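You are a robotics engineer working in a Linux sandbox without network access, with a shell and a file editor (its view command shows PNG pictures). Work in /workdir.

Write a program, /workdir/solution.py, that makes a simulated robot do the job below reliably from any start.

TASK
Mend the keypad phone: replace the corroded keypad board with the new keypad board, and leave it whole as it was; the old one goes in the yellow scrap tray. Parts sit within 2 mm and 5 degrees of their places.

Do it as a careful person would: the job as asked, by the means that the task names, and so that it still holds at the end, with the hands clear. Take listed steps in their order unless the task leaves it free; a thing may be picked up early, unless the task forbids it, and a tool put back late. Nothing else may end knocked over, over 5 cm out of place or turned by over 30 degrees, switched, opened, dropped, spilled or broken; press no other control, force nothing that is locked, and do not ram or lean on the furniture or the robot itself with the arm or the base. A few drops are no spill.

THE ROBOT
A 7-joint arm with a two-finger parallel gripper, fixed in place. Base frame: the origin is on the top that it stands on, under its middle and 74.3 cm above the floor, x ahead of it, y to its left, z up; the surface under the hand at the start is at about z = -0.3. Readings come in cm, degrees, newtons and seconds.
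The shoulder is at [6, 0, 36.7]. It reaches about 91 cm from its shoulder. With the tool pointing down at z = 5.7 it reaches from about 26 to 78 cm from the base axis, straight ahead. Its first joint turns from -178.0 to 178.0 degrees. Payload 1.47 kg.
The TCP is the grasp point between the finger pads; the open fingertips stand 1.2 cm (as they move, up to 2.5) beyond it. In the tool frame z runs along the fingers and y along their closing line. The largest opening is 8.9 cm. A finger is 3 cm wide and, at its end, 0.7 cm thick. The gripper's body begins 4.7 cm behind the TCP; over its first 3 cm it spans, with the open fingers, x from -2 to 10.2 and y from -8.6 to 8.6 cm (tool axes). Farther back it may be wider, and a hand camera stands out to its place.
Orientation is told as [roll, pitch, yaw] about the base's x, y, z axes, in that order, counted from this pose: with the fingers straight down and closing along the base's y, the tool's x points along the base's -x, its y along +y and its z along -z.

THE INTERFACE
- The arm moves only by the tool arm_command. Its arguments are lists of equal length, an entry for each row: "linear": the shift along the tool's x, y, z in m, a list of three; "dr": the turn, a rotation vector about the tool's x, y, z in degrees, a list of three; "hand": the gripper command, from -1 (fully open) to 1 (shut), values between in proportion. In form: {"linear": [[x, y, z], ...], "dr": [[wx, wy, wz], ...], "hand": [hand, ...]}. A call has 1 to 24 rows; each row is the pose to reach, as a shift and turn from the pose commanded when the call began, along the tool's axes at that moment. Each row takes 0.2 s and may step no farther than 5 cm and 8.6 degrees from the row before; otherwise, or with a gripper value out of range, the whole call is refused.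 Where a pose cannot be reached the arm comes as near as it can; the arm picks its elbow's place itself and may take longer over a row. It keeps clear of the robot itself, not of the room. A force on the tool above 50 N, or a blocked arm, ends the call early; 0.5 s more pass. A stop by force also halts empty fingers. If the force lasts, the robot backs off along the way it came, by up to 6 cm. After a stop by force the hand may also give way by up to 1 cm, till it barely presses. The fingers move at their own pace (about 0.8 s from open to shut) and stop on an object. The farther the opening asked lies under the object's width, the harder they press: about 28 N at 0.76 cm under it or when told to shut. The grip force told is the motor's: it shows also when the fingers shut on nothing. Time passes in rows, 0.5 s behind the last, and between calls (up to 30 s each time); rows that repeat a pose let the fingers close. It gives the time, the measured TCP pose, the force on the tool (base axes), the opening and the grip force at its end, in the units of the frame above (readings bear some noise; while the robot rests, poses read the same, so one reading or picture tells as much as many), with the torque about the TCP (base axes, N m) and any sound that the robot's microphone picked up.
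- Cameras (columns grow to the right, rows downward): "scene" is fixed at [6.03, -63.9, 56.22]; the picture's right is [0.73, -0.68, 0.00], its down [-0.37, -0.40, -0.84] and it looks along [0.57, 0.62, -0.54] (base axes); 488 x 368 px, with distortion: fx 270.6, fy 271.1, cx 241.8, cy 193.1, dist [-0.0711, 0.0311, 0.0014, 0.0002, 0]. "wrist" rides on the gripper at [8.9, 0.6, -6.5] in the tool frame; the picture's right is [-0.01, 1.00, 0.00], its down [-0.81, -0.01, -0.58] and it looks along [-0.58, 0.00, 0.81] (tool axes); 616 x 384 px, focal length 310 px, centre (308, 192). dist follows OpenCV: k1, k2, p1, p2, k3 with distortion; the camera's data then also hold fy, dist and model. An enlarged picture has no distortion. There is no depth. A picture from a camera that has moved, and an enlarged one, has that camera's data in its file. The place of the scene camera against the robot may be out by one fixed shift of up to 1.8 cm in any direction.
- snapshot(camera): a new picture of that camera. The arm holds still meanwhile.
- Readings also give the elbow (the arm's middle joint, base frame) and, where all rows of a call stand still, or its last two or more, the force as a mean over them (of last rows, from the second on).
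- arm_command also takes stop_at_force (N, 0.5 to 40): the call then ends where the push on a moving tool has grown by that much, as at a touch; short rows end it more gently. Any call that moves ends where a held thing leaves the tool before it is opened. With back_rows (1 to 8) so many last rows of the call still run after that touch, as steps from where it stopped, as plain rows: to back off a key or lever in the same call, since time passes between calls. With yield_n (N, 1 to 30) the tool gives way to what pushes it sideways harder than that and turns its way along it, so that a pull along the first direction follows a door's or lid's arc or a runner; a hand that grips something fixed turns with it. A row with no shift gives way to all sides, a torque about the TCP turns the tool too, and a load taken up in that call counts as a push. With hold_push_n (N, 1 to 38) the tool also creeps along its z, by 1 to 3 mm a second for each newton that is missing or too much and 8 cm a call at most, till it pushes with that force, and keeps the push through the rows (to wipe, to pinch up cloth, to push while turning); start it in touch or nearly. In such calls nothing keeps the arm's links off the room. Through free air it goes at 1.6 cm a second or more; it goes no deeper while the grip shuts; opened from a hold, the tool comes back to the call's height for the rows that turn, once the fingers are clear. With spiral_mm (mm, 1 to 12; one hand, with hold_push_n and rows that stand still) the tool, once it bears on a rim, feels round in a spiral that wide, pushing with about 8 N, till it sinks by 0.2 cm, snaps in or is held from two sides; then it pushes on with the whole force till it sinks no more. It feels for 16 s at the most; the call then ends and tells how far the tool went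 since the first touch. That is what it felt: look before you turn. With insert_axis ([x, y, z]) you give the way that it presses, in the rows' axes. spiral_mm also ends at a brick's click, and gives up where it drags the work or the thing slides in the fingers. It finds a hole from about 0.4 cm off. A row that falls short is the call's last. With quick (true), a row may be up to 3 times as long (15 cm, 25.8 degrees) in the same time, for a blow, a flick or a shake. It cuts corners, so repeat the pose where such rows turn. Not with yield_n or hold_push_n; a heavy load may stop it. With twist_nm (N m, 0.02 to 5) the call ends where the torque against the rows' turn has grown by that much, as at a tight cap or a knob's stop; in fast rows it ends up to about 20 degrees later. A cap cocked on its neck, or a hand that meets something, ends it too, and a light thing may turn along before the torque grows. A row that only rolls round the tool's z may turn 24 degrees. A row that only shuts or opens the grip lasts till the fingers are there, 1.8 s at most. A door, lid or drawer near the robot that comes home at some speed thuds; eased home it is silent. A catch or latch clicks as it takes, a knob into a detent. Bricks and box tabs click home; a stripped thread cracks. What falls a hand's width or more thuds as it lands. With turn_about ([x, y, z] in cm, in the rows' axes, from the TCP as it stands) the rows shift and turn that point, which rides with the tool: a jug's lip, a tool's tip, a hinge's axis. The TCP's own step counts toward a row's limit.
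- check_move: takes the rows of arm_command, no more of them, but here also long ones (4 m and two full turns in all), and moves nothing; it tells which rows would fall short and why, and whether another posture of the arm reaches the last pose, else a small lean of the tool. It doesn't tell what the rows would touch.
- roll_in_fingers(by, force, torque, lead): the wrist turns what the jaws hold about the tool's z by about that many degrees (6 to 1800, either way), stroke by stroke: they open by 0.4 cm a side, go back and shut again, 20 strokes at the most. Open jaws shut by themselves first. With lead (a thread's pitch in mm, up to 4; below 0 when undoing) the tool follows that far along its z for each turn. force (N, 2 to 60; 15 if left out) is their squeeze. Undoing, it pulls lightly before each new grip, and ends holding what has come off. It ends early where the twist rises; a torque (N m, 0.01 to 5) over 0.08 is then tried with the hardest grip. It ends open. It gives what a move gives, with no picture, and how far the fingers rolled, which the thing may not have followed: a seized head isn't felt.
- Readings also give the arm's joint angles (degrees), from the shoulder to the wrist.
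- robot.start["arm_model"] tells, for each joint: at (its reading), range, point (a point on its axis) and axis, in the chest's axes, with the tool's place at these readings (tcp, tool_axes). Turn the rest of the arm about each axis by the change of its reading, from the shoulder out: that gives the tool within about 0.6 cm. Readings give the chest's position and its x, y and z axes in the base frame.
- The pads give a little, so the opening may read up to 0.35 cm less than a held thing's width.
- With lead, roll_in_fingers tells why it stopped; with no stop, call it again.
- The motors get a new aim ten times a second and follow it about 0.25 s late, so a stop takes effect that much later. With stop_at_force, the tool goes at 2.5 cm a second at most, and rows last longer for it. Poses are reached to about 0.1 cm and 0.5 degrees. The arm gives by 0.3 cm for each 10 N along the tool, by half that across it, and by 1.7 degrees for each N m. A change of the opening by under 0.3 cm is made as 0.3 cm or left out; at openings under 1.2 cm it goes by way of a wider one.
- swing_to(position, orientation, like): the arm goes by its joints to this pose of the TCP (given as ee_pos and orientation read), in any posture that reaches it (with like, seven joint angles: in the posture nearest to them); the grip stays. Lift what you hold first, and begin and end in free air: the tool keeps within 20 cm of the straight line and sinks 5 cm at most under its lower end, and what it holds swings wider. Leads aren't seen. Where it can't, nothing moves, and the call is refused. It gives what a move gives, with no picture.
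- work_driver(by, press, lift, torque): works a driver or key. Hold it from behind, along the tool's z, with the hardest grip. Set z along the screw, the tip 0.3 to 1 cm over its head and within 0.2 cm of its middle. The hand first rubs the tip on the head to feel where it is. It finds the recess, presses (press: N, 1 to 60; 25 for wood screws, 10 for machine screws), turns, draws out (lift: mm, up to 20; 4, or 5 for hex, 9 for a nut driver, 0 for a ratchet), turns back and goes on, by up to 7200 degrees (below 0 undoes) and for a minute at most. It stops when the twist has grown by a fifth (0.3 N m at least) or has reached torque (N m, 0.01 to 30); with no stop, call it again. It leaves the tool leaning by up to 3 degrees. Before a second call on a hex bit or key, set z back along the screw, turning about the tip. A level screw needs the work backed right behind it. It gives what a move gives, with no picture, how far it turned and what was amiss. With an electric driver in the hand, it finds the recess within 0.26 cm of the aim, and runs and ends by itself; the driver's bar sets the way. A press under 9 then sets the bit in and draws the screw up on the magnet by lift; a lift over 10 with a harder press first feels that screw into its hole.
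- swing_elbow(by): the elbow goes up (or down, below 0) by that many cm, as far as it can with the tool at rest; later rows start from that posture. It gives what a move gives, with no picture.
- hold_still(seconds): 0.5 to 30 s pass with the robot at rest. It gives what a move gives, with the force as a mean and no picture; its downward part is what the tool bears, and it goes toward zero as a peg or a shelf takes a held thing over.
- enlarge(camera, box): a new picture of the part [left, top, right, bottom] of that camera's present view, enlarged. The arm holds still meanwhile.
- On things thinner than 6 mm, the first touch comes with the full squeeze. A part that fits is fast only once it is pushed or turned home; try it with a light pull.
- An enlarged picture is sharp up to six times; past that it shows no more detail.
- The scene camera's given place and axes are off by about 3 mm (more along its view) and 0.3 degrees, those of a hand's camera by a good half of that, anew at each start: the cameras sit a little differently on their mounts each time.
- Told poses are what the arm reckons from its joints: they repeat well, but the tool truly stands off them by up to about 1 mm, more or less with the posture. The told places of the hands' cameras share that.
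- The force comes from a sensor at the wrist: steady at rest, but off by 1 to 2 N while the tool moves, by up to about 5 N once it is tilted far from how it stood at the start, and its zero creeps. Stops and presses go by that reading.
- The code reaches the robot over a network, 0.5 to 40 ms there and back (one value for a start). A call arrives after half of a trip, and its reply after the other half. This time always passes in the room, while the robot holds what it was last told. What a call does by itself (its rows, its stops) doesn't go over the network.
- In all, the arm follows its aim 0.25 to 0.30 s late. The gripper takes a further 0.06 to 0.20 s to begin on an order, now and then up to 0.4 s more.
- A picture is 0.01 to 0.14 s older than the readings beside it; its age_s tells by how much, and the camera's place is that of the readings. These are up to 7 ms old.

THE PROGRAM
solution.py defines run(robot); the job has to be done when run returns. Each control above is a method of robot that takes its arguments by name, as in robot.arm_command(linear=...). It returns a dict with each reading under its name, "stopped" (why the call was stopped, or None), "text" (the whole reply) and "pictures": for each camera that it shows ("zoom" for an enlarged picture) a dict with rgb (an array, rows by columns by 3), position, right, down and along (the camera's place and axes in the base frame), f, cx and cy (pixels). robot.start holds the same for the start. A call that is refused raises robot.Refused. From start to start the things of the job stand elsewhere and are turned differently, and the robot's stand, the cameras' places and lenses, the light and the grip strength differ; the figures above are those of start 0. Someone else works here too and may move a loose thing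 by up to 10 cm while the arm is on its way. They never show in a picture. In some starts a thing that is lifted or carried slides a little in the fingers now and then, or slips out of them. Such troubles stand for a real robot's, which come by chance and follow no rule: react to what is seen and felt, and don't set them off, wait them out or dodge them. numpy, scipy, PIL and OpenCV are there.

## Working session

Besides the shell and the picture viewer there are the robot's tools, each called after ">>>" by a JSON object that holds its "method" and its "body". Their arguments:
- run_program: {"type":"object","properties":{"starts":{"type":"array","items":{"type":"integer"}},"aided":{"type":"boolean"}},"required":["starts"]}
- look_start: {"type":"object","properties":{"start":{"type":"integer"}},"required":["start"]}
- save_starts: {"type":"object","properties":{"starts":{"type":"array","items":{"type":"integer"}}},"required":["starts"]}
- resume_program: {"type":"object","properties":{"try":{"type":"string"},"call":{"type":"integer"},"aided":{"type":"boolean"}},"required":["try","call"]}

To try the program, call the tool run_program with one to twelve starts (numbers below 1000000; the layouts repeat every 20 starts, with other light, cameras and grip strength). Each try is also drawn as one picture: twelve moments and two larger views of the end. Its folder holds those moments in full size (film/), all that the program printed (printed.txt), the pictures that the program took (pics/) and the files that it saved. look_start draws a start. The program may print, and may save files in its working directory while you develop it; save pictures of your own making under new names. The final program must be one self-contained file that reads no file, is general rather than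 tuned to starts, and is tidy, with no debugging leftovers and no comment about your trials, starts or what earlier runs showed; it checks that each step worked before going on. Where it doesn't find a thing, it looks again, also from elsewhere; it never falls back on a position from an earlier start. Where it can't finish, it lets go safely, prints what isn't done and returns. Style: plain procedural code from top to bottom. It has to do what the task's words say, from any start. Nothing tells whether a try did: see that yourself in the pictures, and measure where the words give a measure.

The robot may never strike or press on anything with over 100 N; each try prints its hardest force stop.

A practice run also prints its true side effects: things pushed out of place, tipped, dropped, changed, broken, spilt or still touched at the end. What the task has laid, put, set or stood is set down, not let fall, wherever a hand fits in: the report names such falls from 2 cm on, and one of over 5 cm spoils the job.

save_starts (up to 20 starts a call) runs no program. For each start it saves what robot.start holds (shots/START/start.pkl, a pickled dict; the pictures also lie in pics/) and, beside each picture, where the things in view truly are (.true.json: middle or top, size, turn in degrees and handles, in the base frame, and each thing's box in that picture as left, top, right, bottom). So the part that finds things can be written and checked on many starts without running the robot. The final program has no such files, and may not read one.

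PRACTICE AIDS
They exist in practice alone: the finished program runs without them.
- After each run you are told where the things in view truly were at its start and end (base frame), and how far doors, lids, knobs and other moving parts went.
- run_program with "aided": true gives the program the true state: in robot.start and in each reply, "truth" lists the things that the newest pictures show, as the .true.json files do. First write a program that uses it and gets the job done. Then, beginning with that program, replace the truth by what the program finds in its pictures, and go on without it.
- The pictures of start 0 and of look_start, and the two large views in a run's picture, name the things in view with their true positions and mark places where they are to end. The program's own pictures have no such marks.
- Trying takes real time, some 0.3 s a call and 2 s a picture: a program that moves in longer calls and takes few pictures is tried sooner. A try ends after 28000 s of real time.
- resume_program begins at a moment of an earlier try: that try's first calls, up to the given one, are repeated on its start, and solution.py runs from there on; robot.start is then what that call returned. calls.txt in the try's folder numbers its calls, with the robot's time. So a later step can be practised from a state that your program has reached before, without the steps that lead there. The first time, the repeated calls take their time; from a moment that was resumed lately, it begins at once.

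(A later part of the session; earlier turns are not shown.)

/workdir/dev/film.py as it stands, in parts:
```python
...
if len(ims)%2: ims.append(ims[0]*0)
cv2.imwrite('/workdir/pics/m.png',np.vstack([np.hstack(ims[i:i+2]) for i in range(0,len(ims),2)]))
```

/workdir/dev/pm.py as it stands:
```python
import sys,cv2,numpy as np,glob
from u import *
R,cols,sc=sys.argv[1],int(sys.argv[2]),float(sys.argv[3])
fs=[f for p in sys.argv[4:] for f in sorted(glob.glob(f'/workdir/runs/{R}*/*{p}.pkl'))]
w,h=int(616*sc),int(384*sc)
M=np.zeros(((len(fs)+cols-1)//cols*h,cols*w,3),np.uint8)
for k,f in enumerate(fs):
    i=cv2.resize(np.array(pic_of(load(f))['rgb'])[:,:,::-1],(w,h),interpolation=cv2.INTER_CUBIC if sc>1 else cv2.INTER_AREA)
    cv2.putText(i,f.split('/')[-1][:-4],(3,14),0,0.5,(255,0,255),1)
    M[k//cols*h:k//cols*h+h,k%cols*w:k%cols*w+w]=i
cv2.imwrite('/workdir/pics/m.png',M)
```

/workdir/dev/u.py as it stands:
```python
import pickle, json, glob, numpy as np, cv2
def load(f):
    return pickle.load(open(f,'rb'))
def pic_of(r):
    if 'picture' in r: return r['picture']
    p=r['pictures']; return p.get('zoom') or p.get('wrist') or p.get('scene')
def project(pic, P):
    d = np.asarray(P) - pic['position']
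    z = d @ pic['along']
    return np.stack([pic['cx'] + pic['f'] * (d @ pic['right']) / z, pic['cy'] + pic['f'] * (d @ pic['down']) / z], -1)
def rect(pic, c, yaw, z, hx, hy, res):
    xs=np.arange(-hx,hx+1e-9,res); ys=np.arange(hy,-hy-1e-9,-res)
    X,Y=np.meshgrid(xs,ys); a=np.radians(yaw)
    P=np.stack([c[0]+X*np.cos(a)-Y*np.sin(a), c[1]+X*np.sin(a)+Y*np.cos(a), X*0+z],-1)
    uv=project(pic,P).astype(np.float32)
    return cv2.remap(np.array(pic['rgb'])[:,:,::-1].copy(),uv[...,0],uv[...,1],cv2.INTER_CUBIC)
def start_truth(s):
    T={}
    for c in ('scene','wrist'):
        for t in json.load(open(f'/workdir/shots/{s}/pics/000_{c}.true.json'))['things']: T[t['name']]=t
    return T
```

```bash
cd /workdir && cat > dev/pp.py <<'E'
"""pp.py RUN cols scale n n n : montage of pics by call number"""
import sys,cv2,numpy as np,glob
R,cols,sc=sys.argv[1],int(sys.argv[2]),float(sys.argv[3])
al=sorted(glob.glob(f'/workdir/runs/{R}/pics/*.png'),key=lambda f:int(f.split('/')[-1].split('_')[0]))
fs=[]
for p in sys.argv[4:]:
    a,b=(p.split('-')*2)[:2]
    fs+=[f for f in al if int(a)<=int(f.split('/')[-1].split('_')[0])<=int(b)]
w,h=int(616*sc),int(384*sc)
M=np.zeros(((len(fs)+cols-1)//cols*h,cols*w,3),np.uint8)
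for k,f in enumerate(fs):
    i=cv2.resize(cv2.imread(f),(w,h),interpolation=cv2.INTER_CUBIC if sc>1 else cv2.INTER_AREA)
    cv2.putText(i,f.split('/')[-1][:-4],(3,14),0,0.5,(255,0,255),1)
    M[k//cols*h:k//cols*h+h,k%cols*w:k%cols*w+w]=i
cv2.imwrite('/workdir/pics/m.png',M); print(len(fs))
E
python dev/pp.py 049_start0 2 1 63 72 77 79; ls runs/049_start0 | head -30; cat dev/wrap.py | head -80
```

```text
4
001_x.pkl
002_x.pkl
003_x.pkl
004_x.pkl
005_x.pkl
006_x.pkl
007_x.pkl
008_x.pkl
009_x.pkl
010_x.pkl
011_x.pkl
012_x.pkl
013_x.pkl
014_x.pkl
015_x.pkl
016_x.pkl
017_x.pkl
018_x.pkl
019_x.pkl
020_x.pkl
021_x.pkl
022_x.pkl
023_board_insp.pkl
024_board_insp.pkl
025_board_insp.pkl
026_shell_insp.pkl
027_shell_insp.pkl
028_shell_insp.pkl
029_shell_pick.pkl
030_shell_put.pkl


# ================================================================ development wrapper
import pickle as _pickle
np.set_printoptions(precision=3, suppress=True, linewidth=170)
_N = {'n': 0, 'tag': 'x', 'calls': 0, 'truth': {}}
def P(f): return np.r_[f[:3, 3], angles(f)]
def tag(t): _N['tag'] = t
def log(*a):
    with open('log.txt', 'a') as f: print(f"[{_N['calls']}|{_N['n']}]", *a, file=f)
def brief(arm, t=''):
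    r = arm['reading']
    extra = [l[:50] for l in r['text'].split('\n') if l.split(':')[0] not in ('t','ee_pos','orientation','ft_force','torque','finger_gap','grasp_force','joint angles','elbow','chest position','chest axes',"joints allow a turn about the tool's z of", 'mean force', 'stops so far')]
    log(t, r['ee_pos'], r['orientation'], 'F', r['ft_force'], 'gap', r['finger_gap'], 'grip', r['grasp_force'], extra)
_make_view = make_view
def make_view(picture, hand, gap, mount):
    _N['n'] += 1
    _pickle.dump(dict(picture=picture, hand=hand, gap=gap, mount=mount, truth=dict(_N['truth']), call=_N['calls']), open(f"{_N['n']:03d}_{_N['tag']}.pkl", 'wb'))
    return _make_view(picture, hand, gap, mount)
class _Spy:
    def __init__(self, robot):
        self._r = robot; self._note(robot.start)
    def _note(self, r):
        if isinstance(r, dict) and r.get('truth'):
            t = r['truth']; t = t.get('things', t) if isinstance(t, dict) else t
            _N['truth'].update({x['name']: x for x in t})
    def __getattr__(self, k):
        v = getattr(self._r, k)
        if k in ('start', 'Refused'): return v
        def call(**kw):
            r = v(**kw); _N['calls'] += 1; self._note(r); return r
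        return call
def true_pose(name):
    t = _N['truth'][name]; return t
def show_truth(*words):
    for k, t in _N['truth'].items():
        if any(w in k for w in words) and 'mat' not in k.split() and 'speaker' not in k: log('   TRUE', *t.values())
def checkpoint(arm, name):
    st = {k: v for k, v in arm.items() if k not in ('robot', 'lens', 'reading', 'parts', 'board', 'load')}
    st.update(_poses={k: {q: p[q] for q in ('at', 'seat', 'rest', 'pattern') if q in p} for k, p in arm['parts'].items()}, _calls=_N['calls'], _step=_N['step'], _board=arm['board']['name'], _name=name)
    _pickle.dump(st, open(f"state_{name.replace(' ','_')}_{_N['calls']}.st", 'wb'))
def restore(robot):
    _N['calls'] = _STATE['_calls']
    arm = connect(robot); arm.update(_STATE); arm['parts'] = parts_in(arm['phone'], arm['scale'])
    for k, f in _STATE['_poses'].items(): arm['parts'][k].update(f)
    arm['board'] = arm['parts'][_STATE['_board']]
    arm['skip'] = [k for k, p in arm['parts'].items() if 'rest' in p and not _STATE['_name'].startswith(k)]
    return arm
```

View /workdir/pics/m.png

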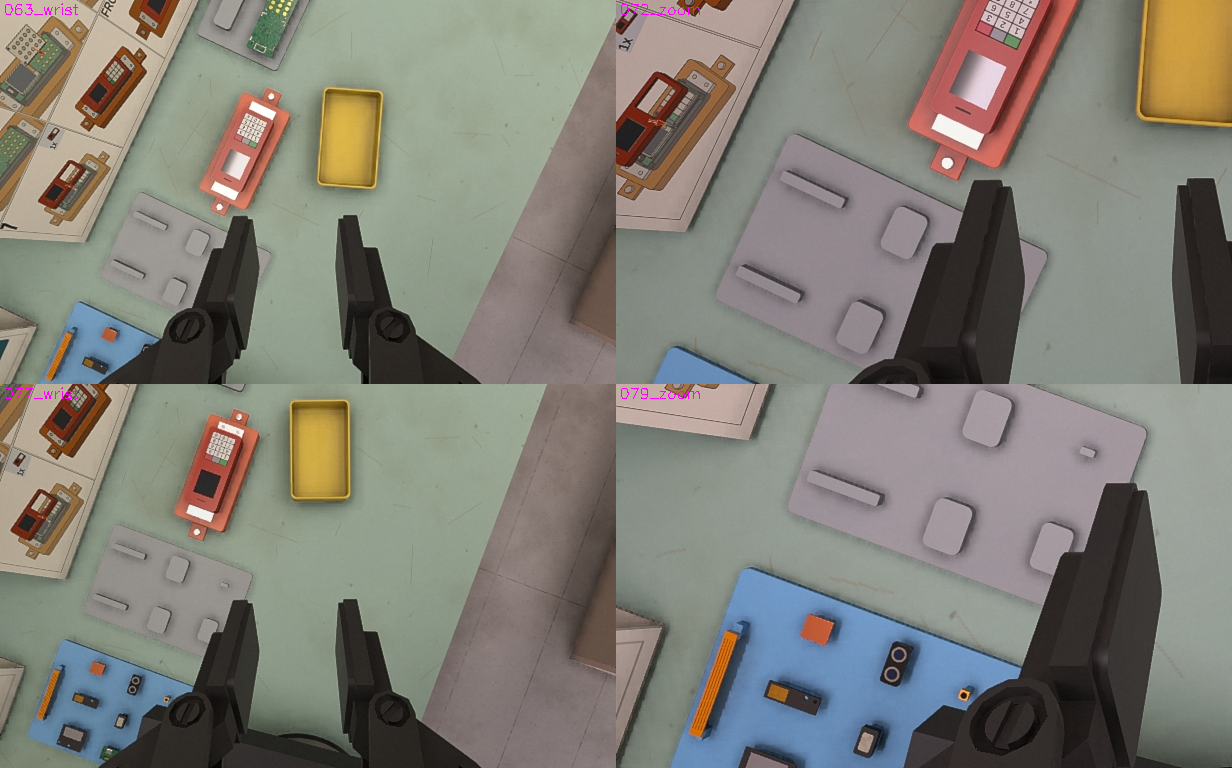

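```bash
cd /workdir && bash dev/L 049_start6 | grep -n "TRANSFER new board seat" | head; bash dev/L 049_start6 'TRANSFER earp|HARNESS|SOUGHT|DRAG|BLOCKED|clearances|dragged|PICK FAILED|grip .*\[|hunt scrap|TRUE obl' | tail -n 75 | cut -c1-150
```

```text
433:[1165|265] TRANSFER new board seat 0 [20.156 2.445 -1.018 .79 . -.] False
456:[1217|278] TRANSFER new board seat 1 [10.319 1.151 -.978 -9.372 8.367 -1.336] False
492:[1282|286] TRANSFER new board seat 2 [-.019 -.009 .013 -.165 .001 .] True
[1321|293] TRUE oblong earpiece [48.5, 11.5, -.1] [.6, 1.3, .3] 76.0 90 [-.4, .2]
[1669|428] SOUGHT earpiece [29. 13.32 -.356 -136.813 -. .] .65 False .7
[1669|428] TRUE oblong earpiece [48.5, 11.5, -.1] [.6, 1.3, .3] 76.0 90 [-.4, .2]
[1669|428] TRANSFER earpiece seat 1 [10.112 -11.28 -2.367 2.975 -. .] False
[1669|428] clearances [np.float64(-.22), np.float64(-1.14), np.float64(-.22), np.float64(-.22)]
[1676|428] STOPPED [28.44, 12.83, 2.89] [.2, -10.9, -136.9] F [.0, .1, .4] gap 1.13 grip .7 ['stopped in row 2: the held thing left the tool; th']
[1677|428] grip .192 .058 [28.48, 12.86, 2.88] [.2, -10.9, -136.9] F [-.5, -.1, 3.2] gap 1.15 grip .1 []
[1677|428] PICK FAILED earpiece 
[1688|431] TRUE oblong earpiece [48.5, 11.5, -.1] [.6, 1.3, .3] 76.0 90 [-.4, .2]
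[1688|431] TRANSFER earpiece seat 2 [10.018 -11.059 -2.332 2.007 . .] False
[1688|431] clearances [np.float64(-.18), np.float64(-1.2), np.float64(-.18), np.float64(-.18)]
[1699|431] grip .338 .013 [29.7, 12.68, 2.8] [-.1, -11.3, -47.9] F [.2, -.4, 4.2] gap .0 grip 22.0 []
[1699|431] PICK FAILED earpiece 
[1711|434] TRUE oblong earpiece [48.5, 11.5, -.1] [.6, 1.3, .3] 76.0 90 [-.4, .2]
[1720|437] TRANSFER earpiece seat 3 [9.507 -11.123 -1.964 2.995 -5.585 .08] False
[1720|437] clearances [np.float64(0.28), np.float64(-.93), np.float64(-1.12), np.float64(-1.22)]
[1720|437] DRAG earpiece [29.611 13.636 .719 45. . .]
[1725|437] dragged [30.69, 14.74, 4.07] [.0, 11.1, -135.0] F [-.5, -.3, 3.4] gap .0 grip 21.9 []
[1726|437] STOPPED [30.8, 14.78, 4.64] [.1, 11.0, -135.0] F [.0, .6, -.2] gap .39 grip .1 ['stopped in row 3: the held thing left the tool; th']
[1728|437] dragged [31.26, 15.16, 4.08] [.1, 11.2, -135.1] F [-.6, -.2, 2.9] gap .0 grip 22.3 []
[1729|437] STOPPED [31.2, 15.16, 4.65] [.1, 11.1, -135.1] F [.3, .3, -.1] gap .39 grip .0 ['stopped in row 3: the held thing left the tool; th']
[1731|437] dragged [31.62, 15.59, 4.07] [.2, 11.2, -135.1] F [-.4, -.5, 3.1] gap .0 grip 22.3 []
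[1732|437] STOPPED [31.59, 15.58, 4.63] [.2, 11.1, -135.0] F [.1, .2, -.4] gap .39 grip .1 ['stopped in row 3: the held thing left the tool; th']
[1734|437] dragged [32.05, 16.01, 4.1] [.2, 11.2, -135.0] F [-.5, -.1, 3.1] gap .0 grip 22.3 []
[1735|437] STOPPED [32.02, 16.0, 4.64] [.2, 11.2, -135.0] F [.2, .1, -.5] gap .39 grip .2 ['stopped in row 3: the held thing left the tool; th']
[1746|440] TRUE oblong earpiece [48.5, 11.5, -.1] [.6, 1.3, .3] 76.0 90 [-.4, .2]
[1746|440] TRANSFER earpiece seat 4 [7.133 -11.527 -1.963 4.102 . .] False
[1746|440] clearances [np.float64(-1.02), np.float64(0.91), np.float64(-1.22), np.float64(-1.22)]
[1751|440] BLOCKED [31.62, 15.99, 4.13] [.3, 11.3, -135.8] F [.4, .4, .5] gap 1.89 grip .0 ['stopped in row 4: the force on the tool changed by']
[1761|443] TRUE oblong earpiece [48.5, 11.5, -.1] [.6, 1.3, .3] 76.0 90 [-.4, .2]
[1761|443] TRANSFER earpiece seat 5 [7.127 -11.532 -1.968 3.862 . .] False
[1761|443] clearances [np.float64(-1.03), np.float64(0.9), np.float64(-1.22), np.float64(-1.22)]
[1761|443] DRAG earpiece [31.117 15.44 .719 . . .]
[1767|443] dragged [32.66, 15.42, 4.11] [.1, -11.2, -.3] F [-1.3, .5, 3.7] gap .39 grip .1 []
[1770|443] dragged [33.28, 15.46, 4.1] [.0, -11.3, -.2] F [-1.2, .2, 3.6] gap .37 grip .1 []
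[1773|443] dragged [33.83, 15.39, 4.1] [.1, -11.3, -.3] F [-1.3, .4, 3.5] gap .39 grip .1 []
[1776|443] dragged [34.52, 15.51, 4.11] [.1, -11.3, -.2] F [-.1, .6, 3.3] gap .39 grip .0 []
[1789|446] TRUE oblong earpiece [48.5, 11.5, -.1] [.6, 1.3, .3] 76.0 90 [-.4, .2]
[1789|446] TRANSFER earpiece seat 6 [5.425 -10.059 -1.987 5.34 -3.932 3.196] False
[1789|446] clearances [np.float64(-.76), np.float64(0.88), np.float64(0.88), np.float64(0.88)]
[1795|446] BLOCKED [33.88, 15.97, 4.12] [.2, 11.2, -134.3] F [.0, .2, .1] gap 1.89 grip .1 ['stopped in row 4: the force on the tool changed by']
[1805|449] TRUE oblong earpiece [48.5, 11.5, -.1] [.6, 1.3, .3] 76.0 90 [-.4, .2]
[1805|449] TRANSFER earpiece seat 7 [5.462 -10.056 -1.94 3.429 -. .] False
[1805|449] clearances [np.float64(-1.05), np.float64(0.59), np.float64(0.59), np.float64(0.59)]
[1810|449] BLOCKED [33.86, 14.94, 3.42] [.0, -11.1, -46.4] F [-.1, .2, .5] gap 1.2 grip .1 ['stopped in row 7: the force on the tool changed by']
[1820|452] TRUE oblong earpiece [48.5, 11.5, -.1] [.6, 1.3, .3] 76.0 90 [-.4, .2]
[1820|452] TRANSFER earpiece seat 8 [5.23 -10.058 -1.947 3.567 . .] False
[1820|452] clearances [np.float64(-.63), np.float64(0.93), np.float64(0.93), np.float64(0.93)]
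[1828|452] grip .338 .127 [33.17, 16.13, 3.34] [-.1, -10.9, 133.9] F [.4, .8, 3.5] gap .0 grip 22.5 []
[1828|452] PICK FAILED earpiece 
[1840|455] TRUE oblong earpiece [48.5, 11.5, -.1] [.6, 1.3, .3] 76.0 90 [-.4, .2]
[1840|455] TRANSFER earpiece seat 9 [5.433 -10.07 -1.944 3.473 -. .] False
[1840|455] clearances [np.float64(-1.06), np.float64(0.59), np.float64(0.59), np.float64(0.59)]
[1840|455] DRAG earpiece [33.354 15.417 .405 . . .]
[1846|455] dragged [34.84, 15.42, 4.02] [.2, -10.8, -.3] F [-1.2, .8, 3.9] gap .39 grip .0 []
[1849|455] dragged [35.47, 15.38, 4.03] [.1, -10.8, -.4] F [-1.1, .1, 4.7] gap .37 grip .0 []
[1852|455] dragged [36.07, 15.41, 4.06] [.2, -10.9, -.4] F [-.4, .2, 3.1] gap .39 grip .0 []
[1855|455] dragged [36.66, 15.44, 4.05] [.2, -10.9, -.3] F [-.9, .4, 3.4] gap .39 grip .1 []
[1868|458] TRUE oblong earpiece [48.5, 11.5, -.1] [.6, 1.3, .3] 76.0 90 [-.4, .2]
[1868|458] TRANSFER earpiece seat 10 [3.644 -8.658 -1.933 4.849 -4.106 3.034] False
[1868|458] clearances [np.float64(0.94), np.float64(0.94), np.float64(0.94), np.float64(0.94)]
[1876|458] grip .262 -.004 [35.12, 14.99, 3.25] [.2, -10.8, -135.1] F [.3, .5, -.2] gap 1.08 grip .0 []
[1876|458] PICK FAILED earpiece 
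[1887|461] TRUE oblong earpiece [48.5, 11.5, -.1] [.6, 1.3, .3] 76.0 90 [-.4, .2]
[1887|461] TRANSFER earpiece seat 11 [3.598 -8.648 -1.843 5.173 -6.053 3.471] False
[1887|461] clearances [np.float64(1.03), np.float64(1.03), np.float64(1.03), np.float64(1.03)]
[1892|461] BLOCKED [36.2, 16.06, 4.12] [-.1, 11.2, -134.5] F [.2, .4, .9] gap 1.79 grip .1 ['stopped in row 6: the force on the tool changed by']
[1902|464] TRUE oblong earpiece [48.5, 11.5, -.1] [.6, 1.3, .3] 76.0 90 [-.4, .2]
[1902|464] TRANSFER earpiece seat 12 [3.902 -8.713 -2.28 1.563 -2.049 -3.074] False
[1902|464] clearances [np.float64(0.59), np.float64(0.59), np.float64(0.59), np.float64(0.59)]
[1907|464] BLOCKED [35.94, 14.75, 3.43] [.1, -11.1, -48.4] F [.2, .5, .4] gap .99 grip .0 ['stopped in row 7: the force on the tool changed by']
[1918|467] TRUE oblong earpiece [48.5, 11.5, -.1] [.6, 1.3, .3] 76.0 90 [-.4, .2]
[1918|467] TRANSFER earpiece seat 13 [3.895 -8.69 -2.316 3.05 . -.] False
[1918|467] clearances [np.float64(0.56), np.float64(0.56), np.float64(0.56), np.float64(0.56)]
[1923|467] BLOCKED [34.91, 15.97, 3.42] [-.1, -11.0, 133.0] F [.1, .3, 1.0] gap .99 grip .0 ['stopped in row 8: the force on the tool changed by']
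```

```bash
cd /workdir && bash dev/L 049_start8 | tail -n 32; echo; bash dev/L 049_start16 | tail -n 32
```

```text
[677|121] down [64.27, 10.44, 2.98] [.0, 20.1, -161.6] F [-.9, -.3, .5] gap 3.72 grip 17.2 ['stopped in row 10: the force on the tool changed b']
[678|121] at [.018 -.017 -.024 .096 . -.]
[690|124] measure old board 3 [.033 -.023 .014 -.07] .57 free [.023 -.019 -.016 -.098 .495 -.92] .65 bow .0
[690|124] LOCATE old board [.023 -.019 -.016 -.098 .495 -.92] .65 True .3
[690|124] TRUE new keypad board [64.9, 32.1, 1.1] [10.6, 4.1, .5] 8.0 0 [.9, 1.4]
[690|124] TRUE corroded keypad board [63.8, 10.3, .3] [10.6, 4.1, .5] 18.0 0 [.0, .5]
[690|124] TRANSFER old board rest 3 [.023 -.019 -.016 -.098 .495 -.92] True
[696|126] hunt scrap tray .95 .96 [63.67 10.281 -.394 18.304]
[708|129] measure new board 3 [-.006 -.013 . .033] .78 free [-.009 -.012 .002 .003 -.05 -.42] .79 bow .0
[708|129] LOCATE new board [-.006 -.013 . .033 -. -.] .78 True .3
[708|129] TRUE new keypad board [64.9, 32.1, 1.1] [10.6, 4.1, .5] 8.0 0 [.9, 1.4]
[708|129] TRUE corroded keypad board [63.8, 10.3, .3] [10.6, 4.1, .5] 18.0 0 [.0, .5]
[708|129] TRANSFER new board seat 0 [20.187 4.726 -1.162 5.262 -. -.] False
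[715|129] miss [.005 -.006 .008 -.052 . .] [13.7, 67.9, 24.1, 65.6, -28.7, 52.1, -145.9]
[716|129] grip .006 -.002 [64.98, 32.04, 2.9] [.0, .0, 7.8] F [-.3, -.3, -.1] gap 4.08 grip 18.1 []
[719|130] measure new board 1 [-.046 -.014 -. -.163] .84 free [.002 -.008 -.033 -.211 .028 -.159] .86 bow .0
[719|130] below 0
[719|130] up [64.96, 32.04, 3.99] [.0, -.1, 7.8] F [-.9, -.4, -.5] gap 4.08 grip 14.4 []
[719|130] TRUE new keypad board [64.9, 32.0, 2.2] [10.6, 4.1, .5] 8.0 0 [1.9, 2.5]
[719|130] TRUE corroded keypad board [63.8, 10.3, .3] [10.6, 4.1, .5] 18.0 0 [.0, .5]
[722|130] HARNESS DROP ('new board', 'seat') .59
[733|133] measure new board 3 [-.348 .142 .063 -1.811] .23 free [-.35 .146 .057 -2.051 -.657 -1.301] .24 bow .0
[733|133] LOCATE new board [-.348 .142 .063 -1.811 -. -.] .23 True .3
[733|133] TRUE new keypad board [53.6, 29.1, 1.8] [10.6, 4.1, .5] 15.0 17 [-.2, 3.7]
[733|133] TRUE corroded keypad board [63.8, 10.3, .3] [10.6, 4.1, .5] 18.0 0 [.0, .5]
[738|134] recognise 525 7
[743|135] recognise 525 8
[748|136] recognise 525 4
[753|137] recognise 525 6
[758|138] recognise 525 5
[763|139] recognise 525 5
[768|140] recognise 525 5

[1068|251] hunt scrap tray .69 .45 [45.408 55.929 -.568 -53.512]
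[1070|252] hunt scrap tray .69 .52 [48.805 7.168 -.568 -43.61]
[1076|254] hunt scrap tray .94 .97 [61.231 -33.603 -.568 -41.796]
[1089|257] measure old board 3 [.02 -.047 -.004 .058] .76 free [.02 -.045 -.005 .036 -.237 -.225] .79 bow .0
[1089|257] LOCATE old board [.02 -.047 -.004 .058 -.001 -.] .76 True .3
[1089|257] TRUE new keypad board [72.5, -22.7, .8] [10.0, 3.9, .5] -40.0 0 [.6, 1.0]
[1089|257] TRUE charging board [26.7, 18.5, .7] [2.1, 2.6, .3] -44.0 0 [.5, .9]
[1089|257] TRUE corroded keypad board [58.2, -12.3, 2.0] [10.0, 3.9, .5] -43.0 0 [1.7, 2.2]
[1089|257] TRANSFER old board rest 0 [-16.407 13.805 1.909 -1.756 -.001 -.] False
[1096|257] miss [.012 .017 -.01 .152 -.001 -.1] [-3.4, 41.8, -9.7, 110.9, 13.9, 28.4, 20.5]
[1097|257] grip .012 .010 [58.21, -12.35, 3.92] [-.1, .0, 136.6] F [1.5, -.4, .4] gap 3.84 grip 18.6 []
[1100|258] measure old board 1 [-.042 .02 -. -.305] .61 free [-.015 .022 .033 -.227 -.41 .381] .66 bow .0
[1100|258] below 0
[1100|258] up [58.19, -12.36, 5.01] [-.1, .0, 136.6] F [1.4, -.6, .1] gap 3.84 grip 18.1 []
[1100|258] TRUE new keypad board [72.5, -22.7, .8] [10.0, 3.9, .5] -40.0 0 [.6, 1.0]
[1100|258] TRUE charging board [26.7, 18.5, .7] [2.1, 2.6, .3] -44.0 0 [.5, .9]
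[1100|258] TRUE corroded keypad board [58.1, -12.3, 3.0] [10.0, 3.9, .5] -43.0 0 [2.8, 3.3]
[1103|258] HARNESS DROP ('old board', 'rest') .65
[1115|261] measure old board 3 [-.386 .631 .101 8.583] .15 free [-1.016 .502 .084 8.202 1.454 4.147] .17 bow .0
[1115|261] LOCATE old board [-.386 .631 .101 8.583 . -.] .15 True .3
[1115|261] TRUE new keypad board [72.5, -22.7, .8] [10.0, 3.9, .5] -40.0 0 [.6, 1.0]
[1115|261] TRUE charging board [26.7, 18.5, .7] [2.1, 2.6, .3] -44.0 0 [.5, .9]
[1115|261] TRUE corroded keypad board [61.7, -24.8, -.4] [10.0, 3.9, .5] -49.0 178 [-.8, .0]
[1120|262] recognise 698 10
[1125|264] triangulated True .3 [64.774 -17.677 .113 41.199 71.315 -158.618] .16
[1129|265] recognise 698 5
[1134|266] recognise 698 5
[1139|267] recognise 698 11
[1144|269] triangulated True .3 [64.129 -20.827 3.063 148.01 64.213 -112.096] .12
[1148|270] recognise 698 5
[1153|271] recognise 698 5
[1158|272] recognise 698 6
```

```bash
cd /workdir && bash dev/L 049_start12 | sed -n '/TRANSFER earpiece rest 6/,$p' | grep -v "TRUE new\|charging\|hunt" | head -n 48 | cut -c1-160; echo; bash dev/L 049_start9 | sed -n '/TRANSFER keymat seat 0/,$p' | grep -v candidate | head -n 40
```

```text
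[1093|302] TRANSFER earpiece rest 6 [.077 -.034 -.035 .87 . -.] True
[1117|309] measure old board 3 [-.399 .725 -.18 -.022] .34 free [-.512 .722 -.228 -.026 .043 -2.216] .39 bow .0
[1117|309] LOCATE old board [-.399 .725 -.18 -.022 . -.] .34 True .3
[1117|309] TRUE corroded keypad board [66.1, 4.0, .1] [9.8, 3.8, .4] -140.0 178 [-.3, .5]
[1126|312] measure old board 3 [-.013 .011 .036 .077] .34 free [-.013 .013 .065 .065 -1.116 .197] .34 bow .0
[1130|313] candidate True .3 .56 [55.184 14.048 1.35 -135.611 . .]
[1130|313] candidate True .3 .52 [52.89 11.022 1.35 42.246 . .]
[1130|313] candidate True .3 .52 [55.893 13.582 1.35 -129.182 . .]
[1143|319] triangulated True .3 [54.878 13.998 .723 -135.875 -.544 -3.481] .41
[1143|319] triangulated True .3 [53.73 11.95 3.191 44.11 1.627 8.501] .33
[1143|319] triangulated True .3 [55.793 13.564 1.417 -130.43 1.597 1.008] .22
[1152|322] measure old board 3 [.931 -.031 -.305 .276] .36 free [.139 .001 -.113 .223 -.315 -10.445] .39 bow .0
[1162|325] measure old board 3 [-.336 .173 .524 .045] .37 free [-1.178 .167 .644 .249 .23 -.573] .42 bow .0
[1167|326] candidate True .3 .61 [53.861 12.712 1.35 46.863 29.977 1.237]
[1167|326] candidate True .3 .57 [54.842 12.079 1.35 -134.747 -9.85 -9.999]
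[1167|326] candidate True .3 .57 [55.208 13.871 1.35 -135.611 30. .]
[1167|326] candidate True .3 .57 [56.084 14.639 1.35 -133.137 29.977 1.237]
[1167|326] candidate True .3 .55 [54.54 13.341 1.35 46.597 -13.99 -.534]
[1188|336] triangulated True .3 [53.543 12.559 .009 43.985 29.343 .204] .29
[1188|336] triangulated True .3 [54.678 12.157 1.356 -136.138 -11.778 -2.821] .4
[1188|336] triangulated True .3 [55.11 14.085 1.599 -135.89 24.829 -.311] .34
[1188|336] triangulated True .3 [55.468 14.446 1.302 -135.857 21.022 -.523] .28
[1188|336] triangulated True .3 [54.611 13.579 1.5 44.667 -13.543 -.301] .33
[1197|339] measure old board 3 [-.295 -.069 .028 .467] .38 free [-.256 -.333 -.061 .553 .256 9.27] .39 bow .0
[1206|342] measure old board 3 [.083 .051 .111 .293] .32 free [.082 .046 .033 .331 .258 -2.479] .37 bow .0
[1216|345] measure old board 3 [-.617 .026 -.198 -.327] .35 free [-.602 -.03 .143 -.398 .174 1.828] .4 bow .0
[1225|348] measure old board 3 [-.567 .157 .372 .327] .46 free [-.561 .156 .37 .324 -.092 .63] .46 bow .0
[1235|351] measure old board 3 [.629 .011 .106 .193] .33 free [.594 .006 .074 .148 1.417 -.994] .37 bow .0
[1245|355] candidate True .3 .57 [55.225 13.947 1.35 -135.611 . .]
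[1245|355] candidate True .3 .57 [65.859 4.947 1.35 -139.897 . .]
[1245|355] candidate True .3 .56 [53.543 12.3 1.35 -135.611 . .]
[1245|355] candidate True .3 .53 [53.079 10.883 1.35 44.389 . .]
[1245|355] candidate True .3 .52 [54.14 11.352 1.35 -137.754 . .]
[1266|365] triangulated True .3 [54.939 14.022 1.026 -136.606 .763 -6.495] .31
[1266|365] triangulated True .3 [66.043 4.213 .425 -139.168 -1.441 .684] .52
[1266|365] triangulated True .3 [53.212 12.308 1.382 -135.417 .855 -13.763] .4
[1266|365] triangulated True .3 [53.072 10.678 .84 44.281 .214 6.763] .4
[1266|365] triangulated True .3 [53.632 10.783 -.16 -135.287 1.17 -4.852] .38
[1275|368] measure old board 3 [-.094 .208 -.299 -.484] .42 free [.063 .208 -.273 -.361 -2.429 .477] .65 bow .0
[1275|368] SOUGHT old board [66.131 4.014 .152 -139.529 -2.429 .477] .65 True .3
[1275|368] TRUE corroded keypad board [66.1, 4.0, .1] [9.8, 3.8, .4] -140.0 178 [-.3, .5]
[1275|368] TRANSFER old board rest 0 [-25.1 28.392 -.098 -.357 -2.429 .477] False
[1276|368] lean 1
[1276|368] clearances [np.float64(0.01), np.float64(0.38), np.float64(0.13), np.float64(-.1)]
[1287|371] measure old board 3 [.02 .009 .167 .103] .36 free [.007 .011 -.03 .033 -2.673 -.111] .53 bow .0
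[1287|371] LOCATE old board [.005 .011 -.031 .035 -.244 -.586] .53 True .3
[1287|371] TRUE corroded keypad board [66.1, 4.0, .1] [9.8, 3.8, .4] -140.0 178 [-.3, .5]
[1287|371] TRANSFER old board rest 1 [-25.093 28.403 -.128 -.324 -2.673 -.111] False

[2019|525] TRANSFER keymat seat 0 [-25.683 .296 -1.482 .052 . .] False
[2029|525] rehearsed 2 3.27 3.27
[2045|525] miss [.014 -.027 -.002 -.019 .1 .2] [28.8, 48.8, -5.3, 96.2, 6.7, 35.1, -23.2]
[2046|525] grip .025 -.012 [60.0, 24.05, 3.85] [.2, .1, -137.0] F [1.7, -.3, -.4] gap 3.33 grip .1 []
[2049|526] measure keymat 1 [.018 -.017 . -.257] .89 free [.055 -.018 -.041 -.258 -.673 .023] .93 bow .0
[2049|526] below .27
[2049|526] up [60.03, 24.07, 4.97] [.2, .1, -137.0] F [1.5, -.4, -.4] gap 3.33 grip .3 []
[2049|526] TRUE rubber keymat [60.1, 24.2, 2.5] [4.7, 3.9, .5] -137.0 1 [2.2, 2.8]
[2054|527] measure keymat 1 [-.49 .186 -. .488] .21 free [-.339 .239 -.104 .459 -4.224 -1.571] .26 bow .12
[2054|527] below .18
[2054|527] UNSEEN
[2054|527] TRUE rubber keymat [57.6, 21.8, 1.1] [4.7, 3.9, .5] -137.0 10 [.5, 1.6]
[2063|527] hover [-.002 -.022 .448 .034 -.101 -.3] [16.1, 18.7, -3.7, 150.8, 7.7, 10.8, -38.0]
[2064|527] down [41.04, 6.72, 5.27] [-.3, -.1, -137.0] F [1.6, -.4, -.2] gap 3.27 grip .1 []
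[2065|527] at [.023 -. -.052 .034 -.201 -.3]
[2076|530] measure keymat 3 [.057 -.01 -.142 .142] .22 free [-.016 -.01 -.145 -.224 3.381 -.353] .25 bow .0
[2076|530] LOCATE keymat [.057 -.01 -.142 .142 . -.] .22 True .5
[2076|530] TRUE rubber keymat [57.6, 21.8, 1.1] [4.7, 3.9, .5] -137.0 10 [.5, 1.6]
[2089|535] triangulated True .5 [39.912 6.487 .986 43.401 .081 -.456] .22
[2089|535] triangulated True .5 [41.118 6.873 2.45 -136.798 .525 -.457] .33
[2114|546] triangulated True .5 [40.981 7.085 3.136 49.869 -5.247 -9.291] .22
[2114|546] triangulated True .5 [41.309 6.606 2.041 38.226 11.912 10.778] .22
[2114|546] triangulated True .5 [40.03 6.167 3.364 49.806 -15.71 -6.712] .28
[2114|546] triangulated True .5 [40.335 5.542 1.913 48.425 -31.675 -4.948] .27
[2114|546] triangulated True .5 [41.234 6.214 -.251 40.536 10.29 10.568] .22
[2145|560] triangulated True .5 [40.907 6.082 1.87 43.967 -2.713 -1.403] .3
[2145|560] triangulated True .5 [42.105 7.298 2.951 -136.528 3.031 1.786] .26
[2145|560] triangulated True .5 [41.83 7.945 3.414 -136.892 -.281 -2.941] .24
[2145|560] triangulated True .5 [47.155 12.687 1.559 -46.374 -3.842 3.417] .24
[2145|560] triangulated True .5 [45.754 10.883 .554 -136.184 2.33 6.488] .25
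[2170|571] triangulated True .5 [41.712 7.212 3.03 37.745 15.911 22.817] .2
[2170|571] triangulated True .5 [42.231 7.698 2.936 38.928 12.484 7.094] .21
[2170|571] triangulated True .5 [40.642 6.998 2.574 43.216 -3.672 .251] .23
[2170|571] triangulated True .5 [40.557 6.075 2.332 43.893 -14.633 14.27] .16
[2170|571] triangulated True .5 [37.325 1.622 .514 -7.444 -36.496 -33.823] .28
[2201|585] triangulated True .5 [40.854 7.117 2.352 -136.831 .347 -.212] .27
[2201|585] triangulated True .5 [41.248 7.609 1.988 -136.701 -.091 1.181] .21
[2201|585] triangulated True .5 [40.903 5.811 1.163 44.288 -5.184 -2.392] .24
[2201|585] triangulated True .5 [39.977 5.672 3.04 38.571 -15.938 7.355] .19
[2201|585] triangulated True .5 [41.816 6.733 1.47 -136.952 -2.099 18.843] .19
```

```bash
cd /workdir && python dev/pp.py 049_start8 3 0.75 700-770
```

```text
12
```

View /workdir/pics/m.png

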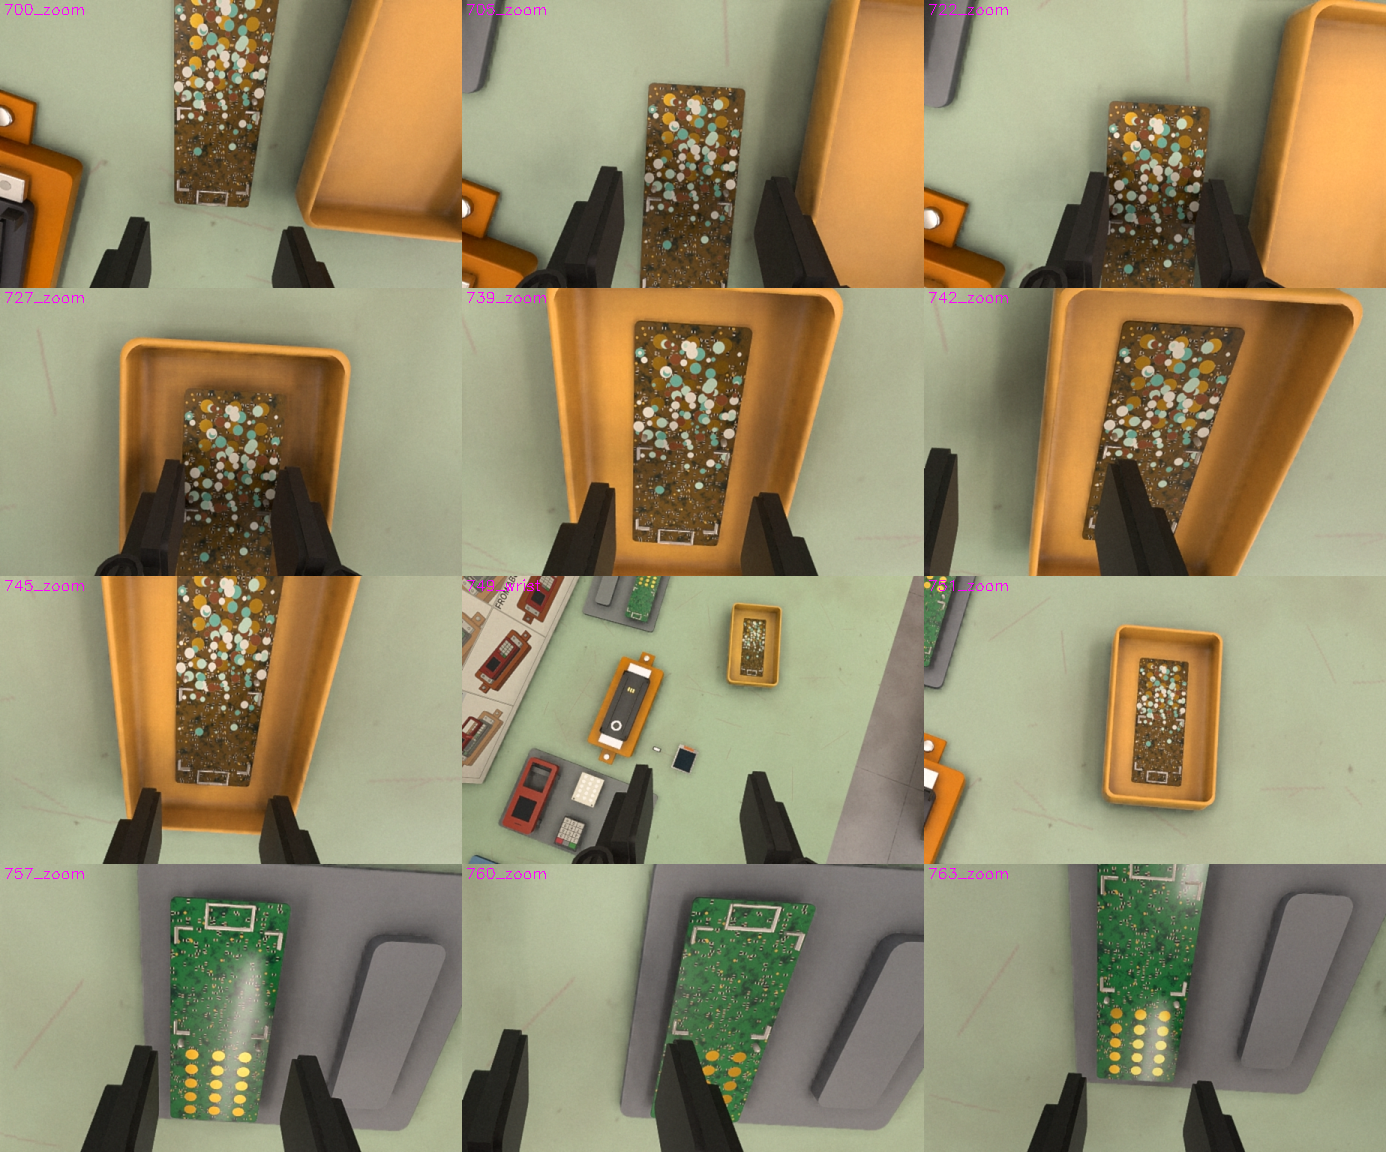

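```bash
cd /workdir/dev && python pm.py 049_start8 3 0.75 '13[1-9]_*' ; bash L 049_start12 | sed -n '/TRANSFER earpiece rest 1/,/TRANSFER earpiece rest 6/p' | grep -v "TRUE new\|charging\|hunt\|candidate\|measure\|triang\|below" | cut -c1-160
```

```text
[588|141] TRANSFER earpiece rest 1 [2.14 -.147 -.112 95.538 -. .] False
[588|141] clearances [np.float64(0.3), np.float64(0.3), np.float64(0.3), np.float64(0.3)]
[600|141] miss [.002 .01 .013 .17 .1 .033] [31.3, 37.4, -6.8, 123.7, -21.9, 15.8, -93.0]
[601|141] grip -.015 .013 [51.4, 19.61, 2.91] [.0, -10.9, -40.0] F [.0, -.5, .3] gap 1.32 grip 18.2 []
[604|142] up [51.41, 19.62, 3.98] [.0, -10.9, -39.9] F [.0, -.3, .1] gap 1.32 grip 18.6 []
[604|142] TRUE oblong earpiece [50.8, 20.1, 1.2] [.6, 1.3, .3] -131.0 90 [.9, 1.5]
[611|143] hover [.002 -.005 .318 .111 -.102 -.] [38.5, 41.7, -26.4, 110.4, 38.3, 41.6, 31.6]
[612|143] down [55.86, 13.59, 5.25] [.0, -8.0, 134.5] F [.2, .0, .9] gap 1.32 grip 18.2 ['stopped in row 8: the force on the tool changed by']
[613|143] at [-.011 -.033 -.332 .111 -.102 -.]
[624|146] LOCATE earpiece [-.302 -.021 -.143 .287 . .] .71 False .7
[624|146] TRUE oblong earpiece [56.5, 12.9, 2.6] [.6, 1.3, .3] 142.0 90 [2.2, 2.9]
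[624|146] TRANSFER earpiece rest 2 [3.1 8.902 2.295 -89.713 . .] False
[624|146] clearances [np.float64(0.73), np.float64(0.73), np.float64(0.73), np.float64(0.73)]
[624|146] ROLL
[625|146] lean 1
[640|146] miss [-.015 .01 .002 -.295 .102 .008] [102.0, 91.5, -58.6, 120.8, 24.0, 19.6, 94.6]
[641|146] grip -.015 .005 [55.35, 14.08, 4.78] [-.6, 64.1, 134.1] F [.8, -.4, .2] gap 1.32 grip 18.0 []
[644|147] up [55.34, 14.08, 5.83] [-.6, 64.1, 134.1] F [.5, -.2, .1] gap 1.32 grip 19.2 []
[644|147] TRUE oblong earpiece [56.5, 12.9, 3.6] [.6, 1.3, .3] 44.0 90 [3.3, 3.9]
[648|148] hover [.357 -.039 .124 .027 .057 .108] [25.9, 43.7, -17.3, 104.6, 32.2, 44.5, 32.5]
[649|148] down [57.56, 11.89, 4.62] [.1, -12.0, 134.5] F [.0, -.2, .8] gap 1.32 grip 18.1 ['stopped in row 6: the force on the tool changed by']
[650|148] at [-.012 -.061 .05 .027 -.043 .108]
[662|151] LOCATE earpiece [-.58 .128 -.112 .024 -. .] .21 True .3
[662|151] TRUE oblong earpiece [55.3, 14.1, 5.1] [.6, 1.3, .3] 135.0 168 [4.9, 5.4]
[842|226] SOUGHT earpiece [58.892 22.802 -.21 -175.968 . .] .82 False .3
[842|226] TRUE oblong earpiece [58.9, 22.8, .0] [.6, 1.3, .3] -176.0 180 [-.1, .2]
[842|226] TRANSFER earpiece rest 3 [-5.528 3.552 -.059 -40.357 . .] False
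[842|226] clearances [np.float64(-.4), np.float64(-.31), np.float64(-.4), np.float64(-.31)]
[842|226] DRAG earpiece [58.892 22.802 .119 180. . .]
[847|226] dragged [57.22, 22.82, 2.86] [-.1, -10.9, -179.8] F [.1, -.8, 6.4] gap .0 grip 6.7 []
[848|226] STOPPED [57.2, 22.84, 3.31] [-.1, -11.0, -179.8] F [-.1, -.3, .8] gap .39 grip .1 ['stopped in row 3: the held thing left the tool; th']
[850|226] dragged [56.59, 22.81, 2.76] [-.1, -11.0, -179.9] F [.1, -.6, .5] gap .39 grip .2 []
[853|226] dragged [56.15, 22.82, 2.58] [-.1, -10.8, -179.9] F [1.8, -.8, 3.1] gap .39 grip .0 []
[856|226] dragged [55.45, 22.94, 2.59] [-.2, -11.0, -179.7] F [-.5, .6, 3.3] gap .36 grip .1 []
[868|229] LOCATE earpiece [-.924 -.087 .272 -.986 . .] .24 True .3
[868|229] TRUE oblong earpiece [58.0, 23.0, .2] [.6, 1.3, .3] -177.0 90 [-.1, .5]
[984|275] SOUGHT earpiece [57.938 22.982 -.266 -176.665 -. .] .68 False .7
[984|275] TRUE oblong earpiece [58.0, 23.0, .2] [.6, 1.3, .3] -177.0 90 [-.1, .5]
[984|275] TRANSFER earpiece rest 4 [-4.972 2.756 -.088 -41.054 -. .] False
[984|275] clearances [np.float64(0.32), np.float64(0.09), np.float64(0.32), np.float64(0.19)]
[996|275] miss [.018 -.023 .016 -.231 .1 -.145] [28.3, 51.2, -6.3, 91.5, 11.9, 48.3, 12.0]
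[997|275] grip -.015 .009 [57.18, 22.96, 2.93] [-.1, -10.9, -176.4] F [.0, -.6, .8] gap 1.32 grip 15.8 []
[1000|276] up [57.17, 22.96, 3.95] [-.1, -10.9, -176.4] F [.1, -.5, .9] gap 1.32 grip 16.1 []
[1000|276] TRUE oblong earpiece [58.0, 23.0, 1.2] [.6, 1.3, .3] -83.0 90 [.9, 1.5]
[1006|277] hover [.026 -.008 .38 .025 -.076 .099] [27.9, 39.0, -15.2, 111.0, 27.2, 38.1, 38.6]
[1007|277] down [56.03, 13.37, 5.21] [.0, -7.9, 134.4] F [-.4, -.3, 1.1] gap 1.32 grip 16.7 []
[1008|277] at [.04 .006 -.37 .025 -.076 .099]
[1019|280] LOCATE earpiece [-.32 .751 -.018 -.072 . -.] .19 False .7
[1019|280] TRUE oblong earpiece [57.7, 11.5, 1.4] [.6, 1.3, .3] -46.0 0 [1.2, 1.5]
[1059|297] SOUGHT earpiece [57.614 11.478 1.098 134.126 . -.] .75 True .3
[1059|297] TRUE oblong earpiece [57.7, 11.5, 1.4] [.6, 1.3, .3] -46.0 0 [1.2, 1.5]
[1059|297] TRANSFER earpiece rest 5 [3.307 10.75 1.248 -90.263 . -.] False
[1059|297] clearances [np.float64(-.36), np.float64(0.06), np.float64(-.65), np.float64(-.65)]
[1066|297] miss [-.017 .003 .015 -.124 -. -.124] [9.2, 39.7, 3.4, 115.5, -31.9, 22.1, -92.9]
[1067|297] grip -.005 .012 [58.11, 10.96, 3.94] [-.1, -10.9, -46.0] F [.0, -.9, 1.1] gap 1.32 grip 18.3 []
[1070|298] up [58.11, 10.92, 5.06] [-.1, -10.9, -46.0] F [.0, -.6, .6] gap 1.32 grip 17.7 []
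[1070|298] TRUE oblong earpiece [57.7, 11.4, 2.5] [.6, 1.3, .3] -46.0 0 [2.3, 2.6]
[1079|299] hover [.037 .025 .338 .149 .001 -.196] [47.7, 41.7, -19.1, 119.3, 57.4, 17.4, 115.1]
[1080|299] down [52.91, 21.93, 2.62] [.2, -10.9, 44.5] F [-.1, -.5, 1.0] gap 1.32 grip 18.3 ['stopped in row 7: the force on the tool changed by']
[1081|299] at [-.02 -.018 -.072 .149 .001 -.196]
[1093|302] LOCATE earpiece [.077 -.034 -.071 .87 . -.] .79 True .3
[1093|302] TRUE oblong earpiece [52.4, 21.5, .0] [.6, 1.3, .3] 45.0 0 [-.1, .2]
[1093|302] TRANSFER earpiece rest 6 [.077 -.034 -.035 .87 . -.] True
```

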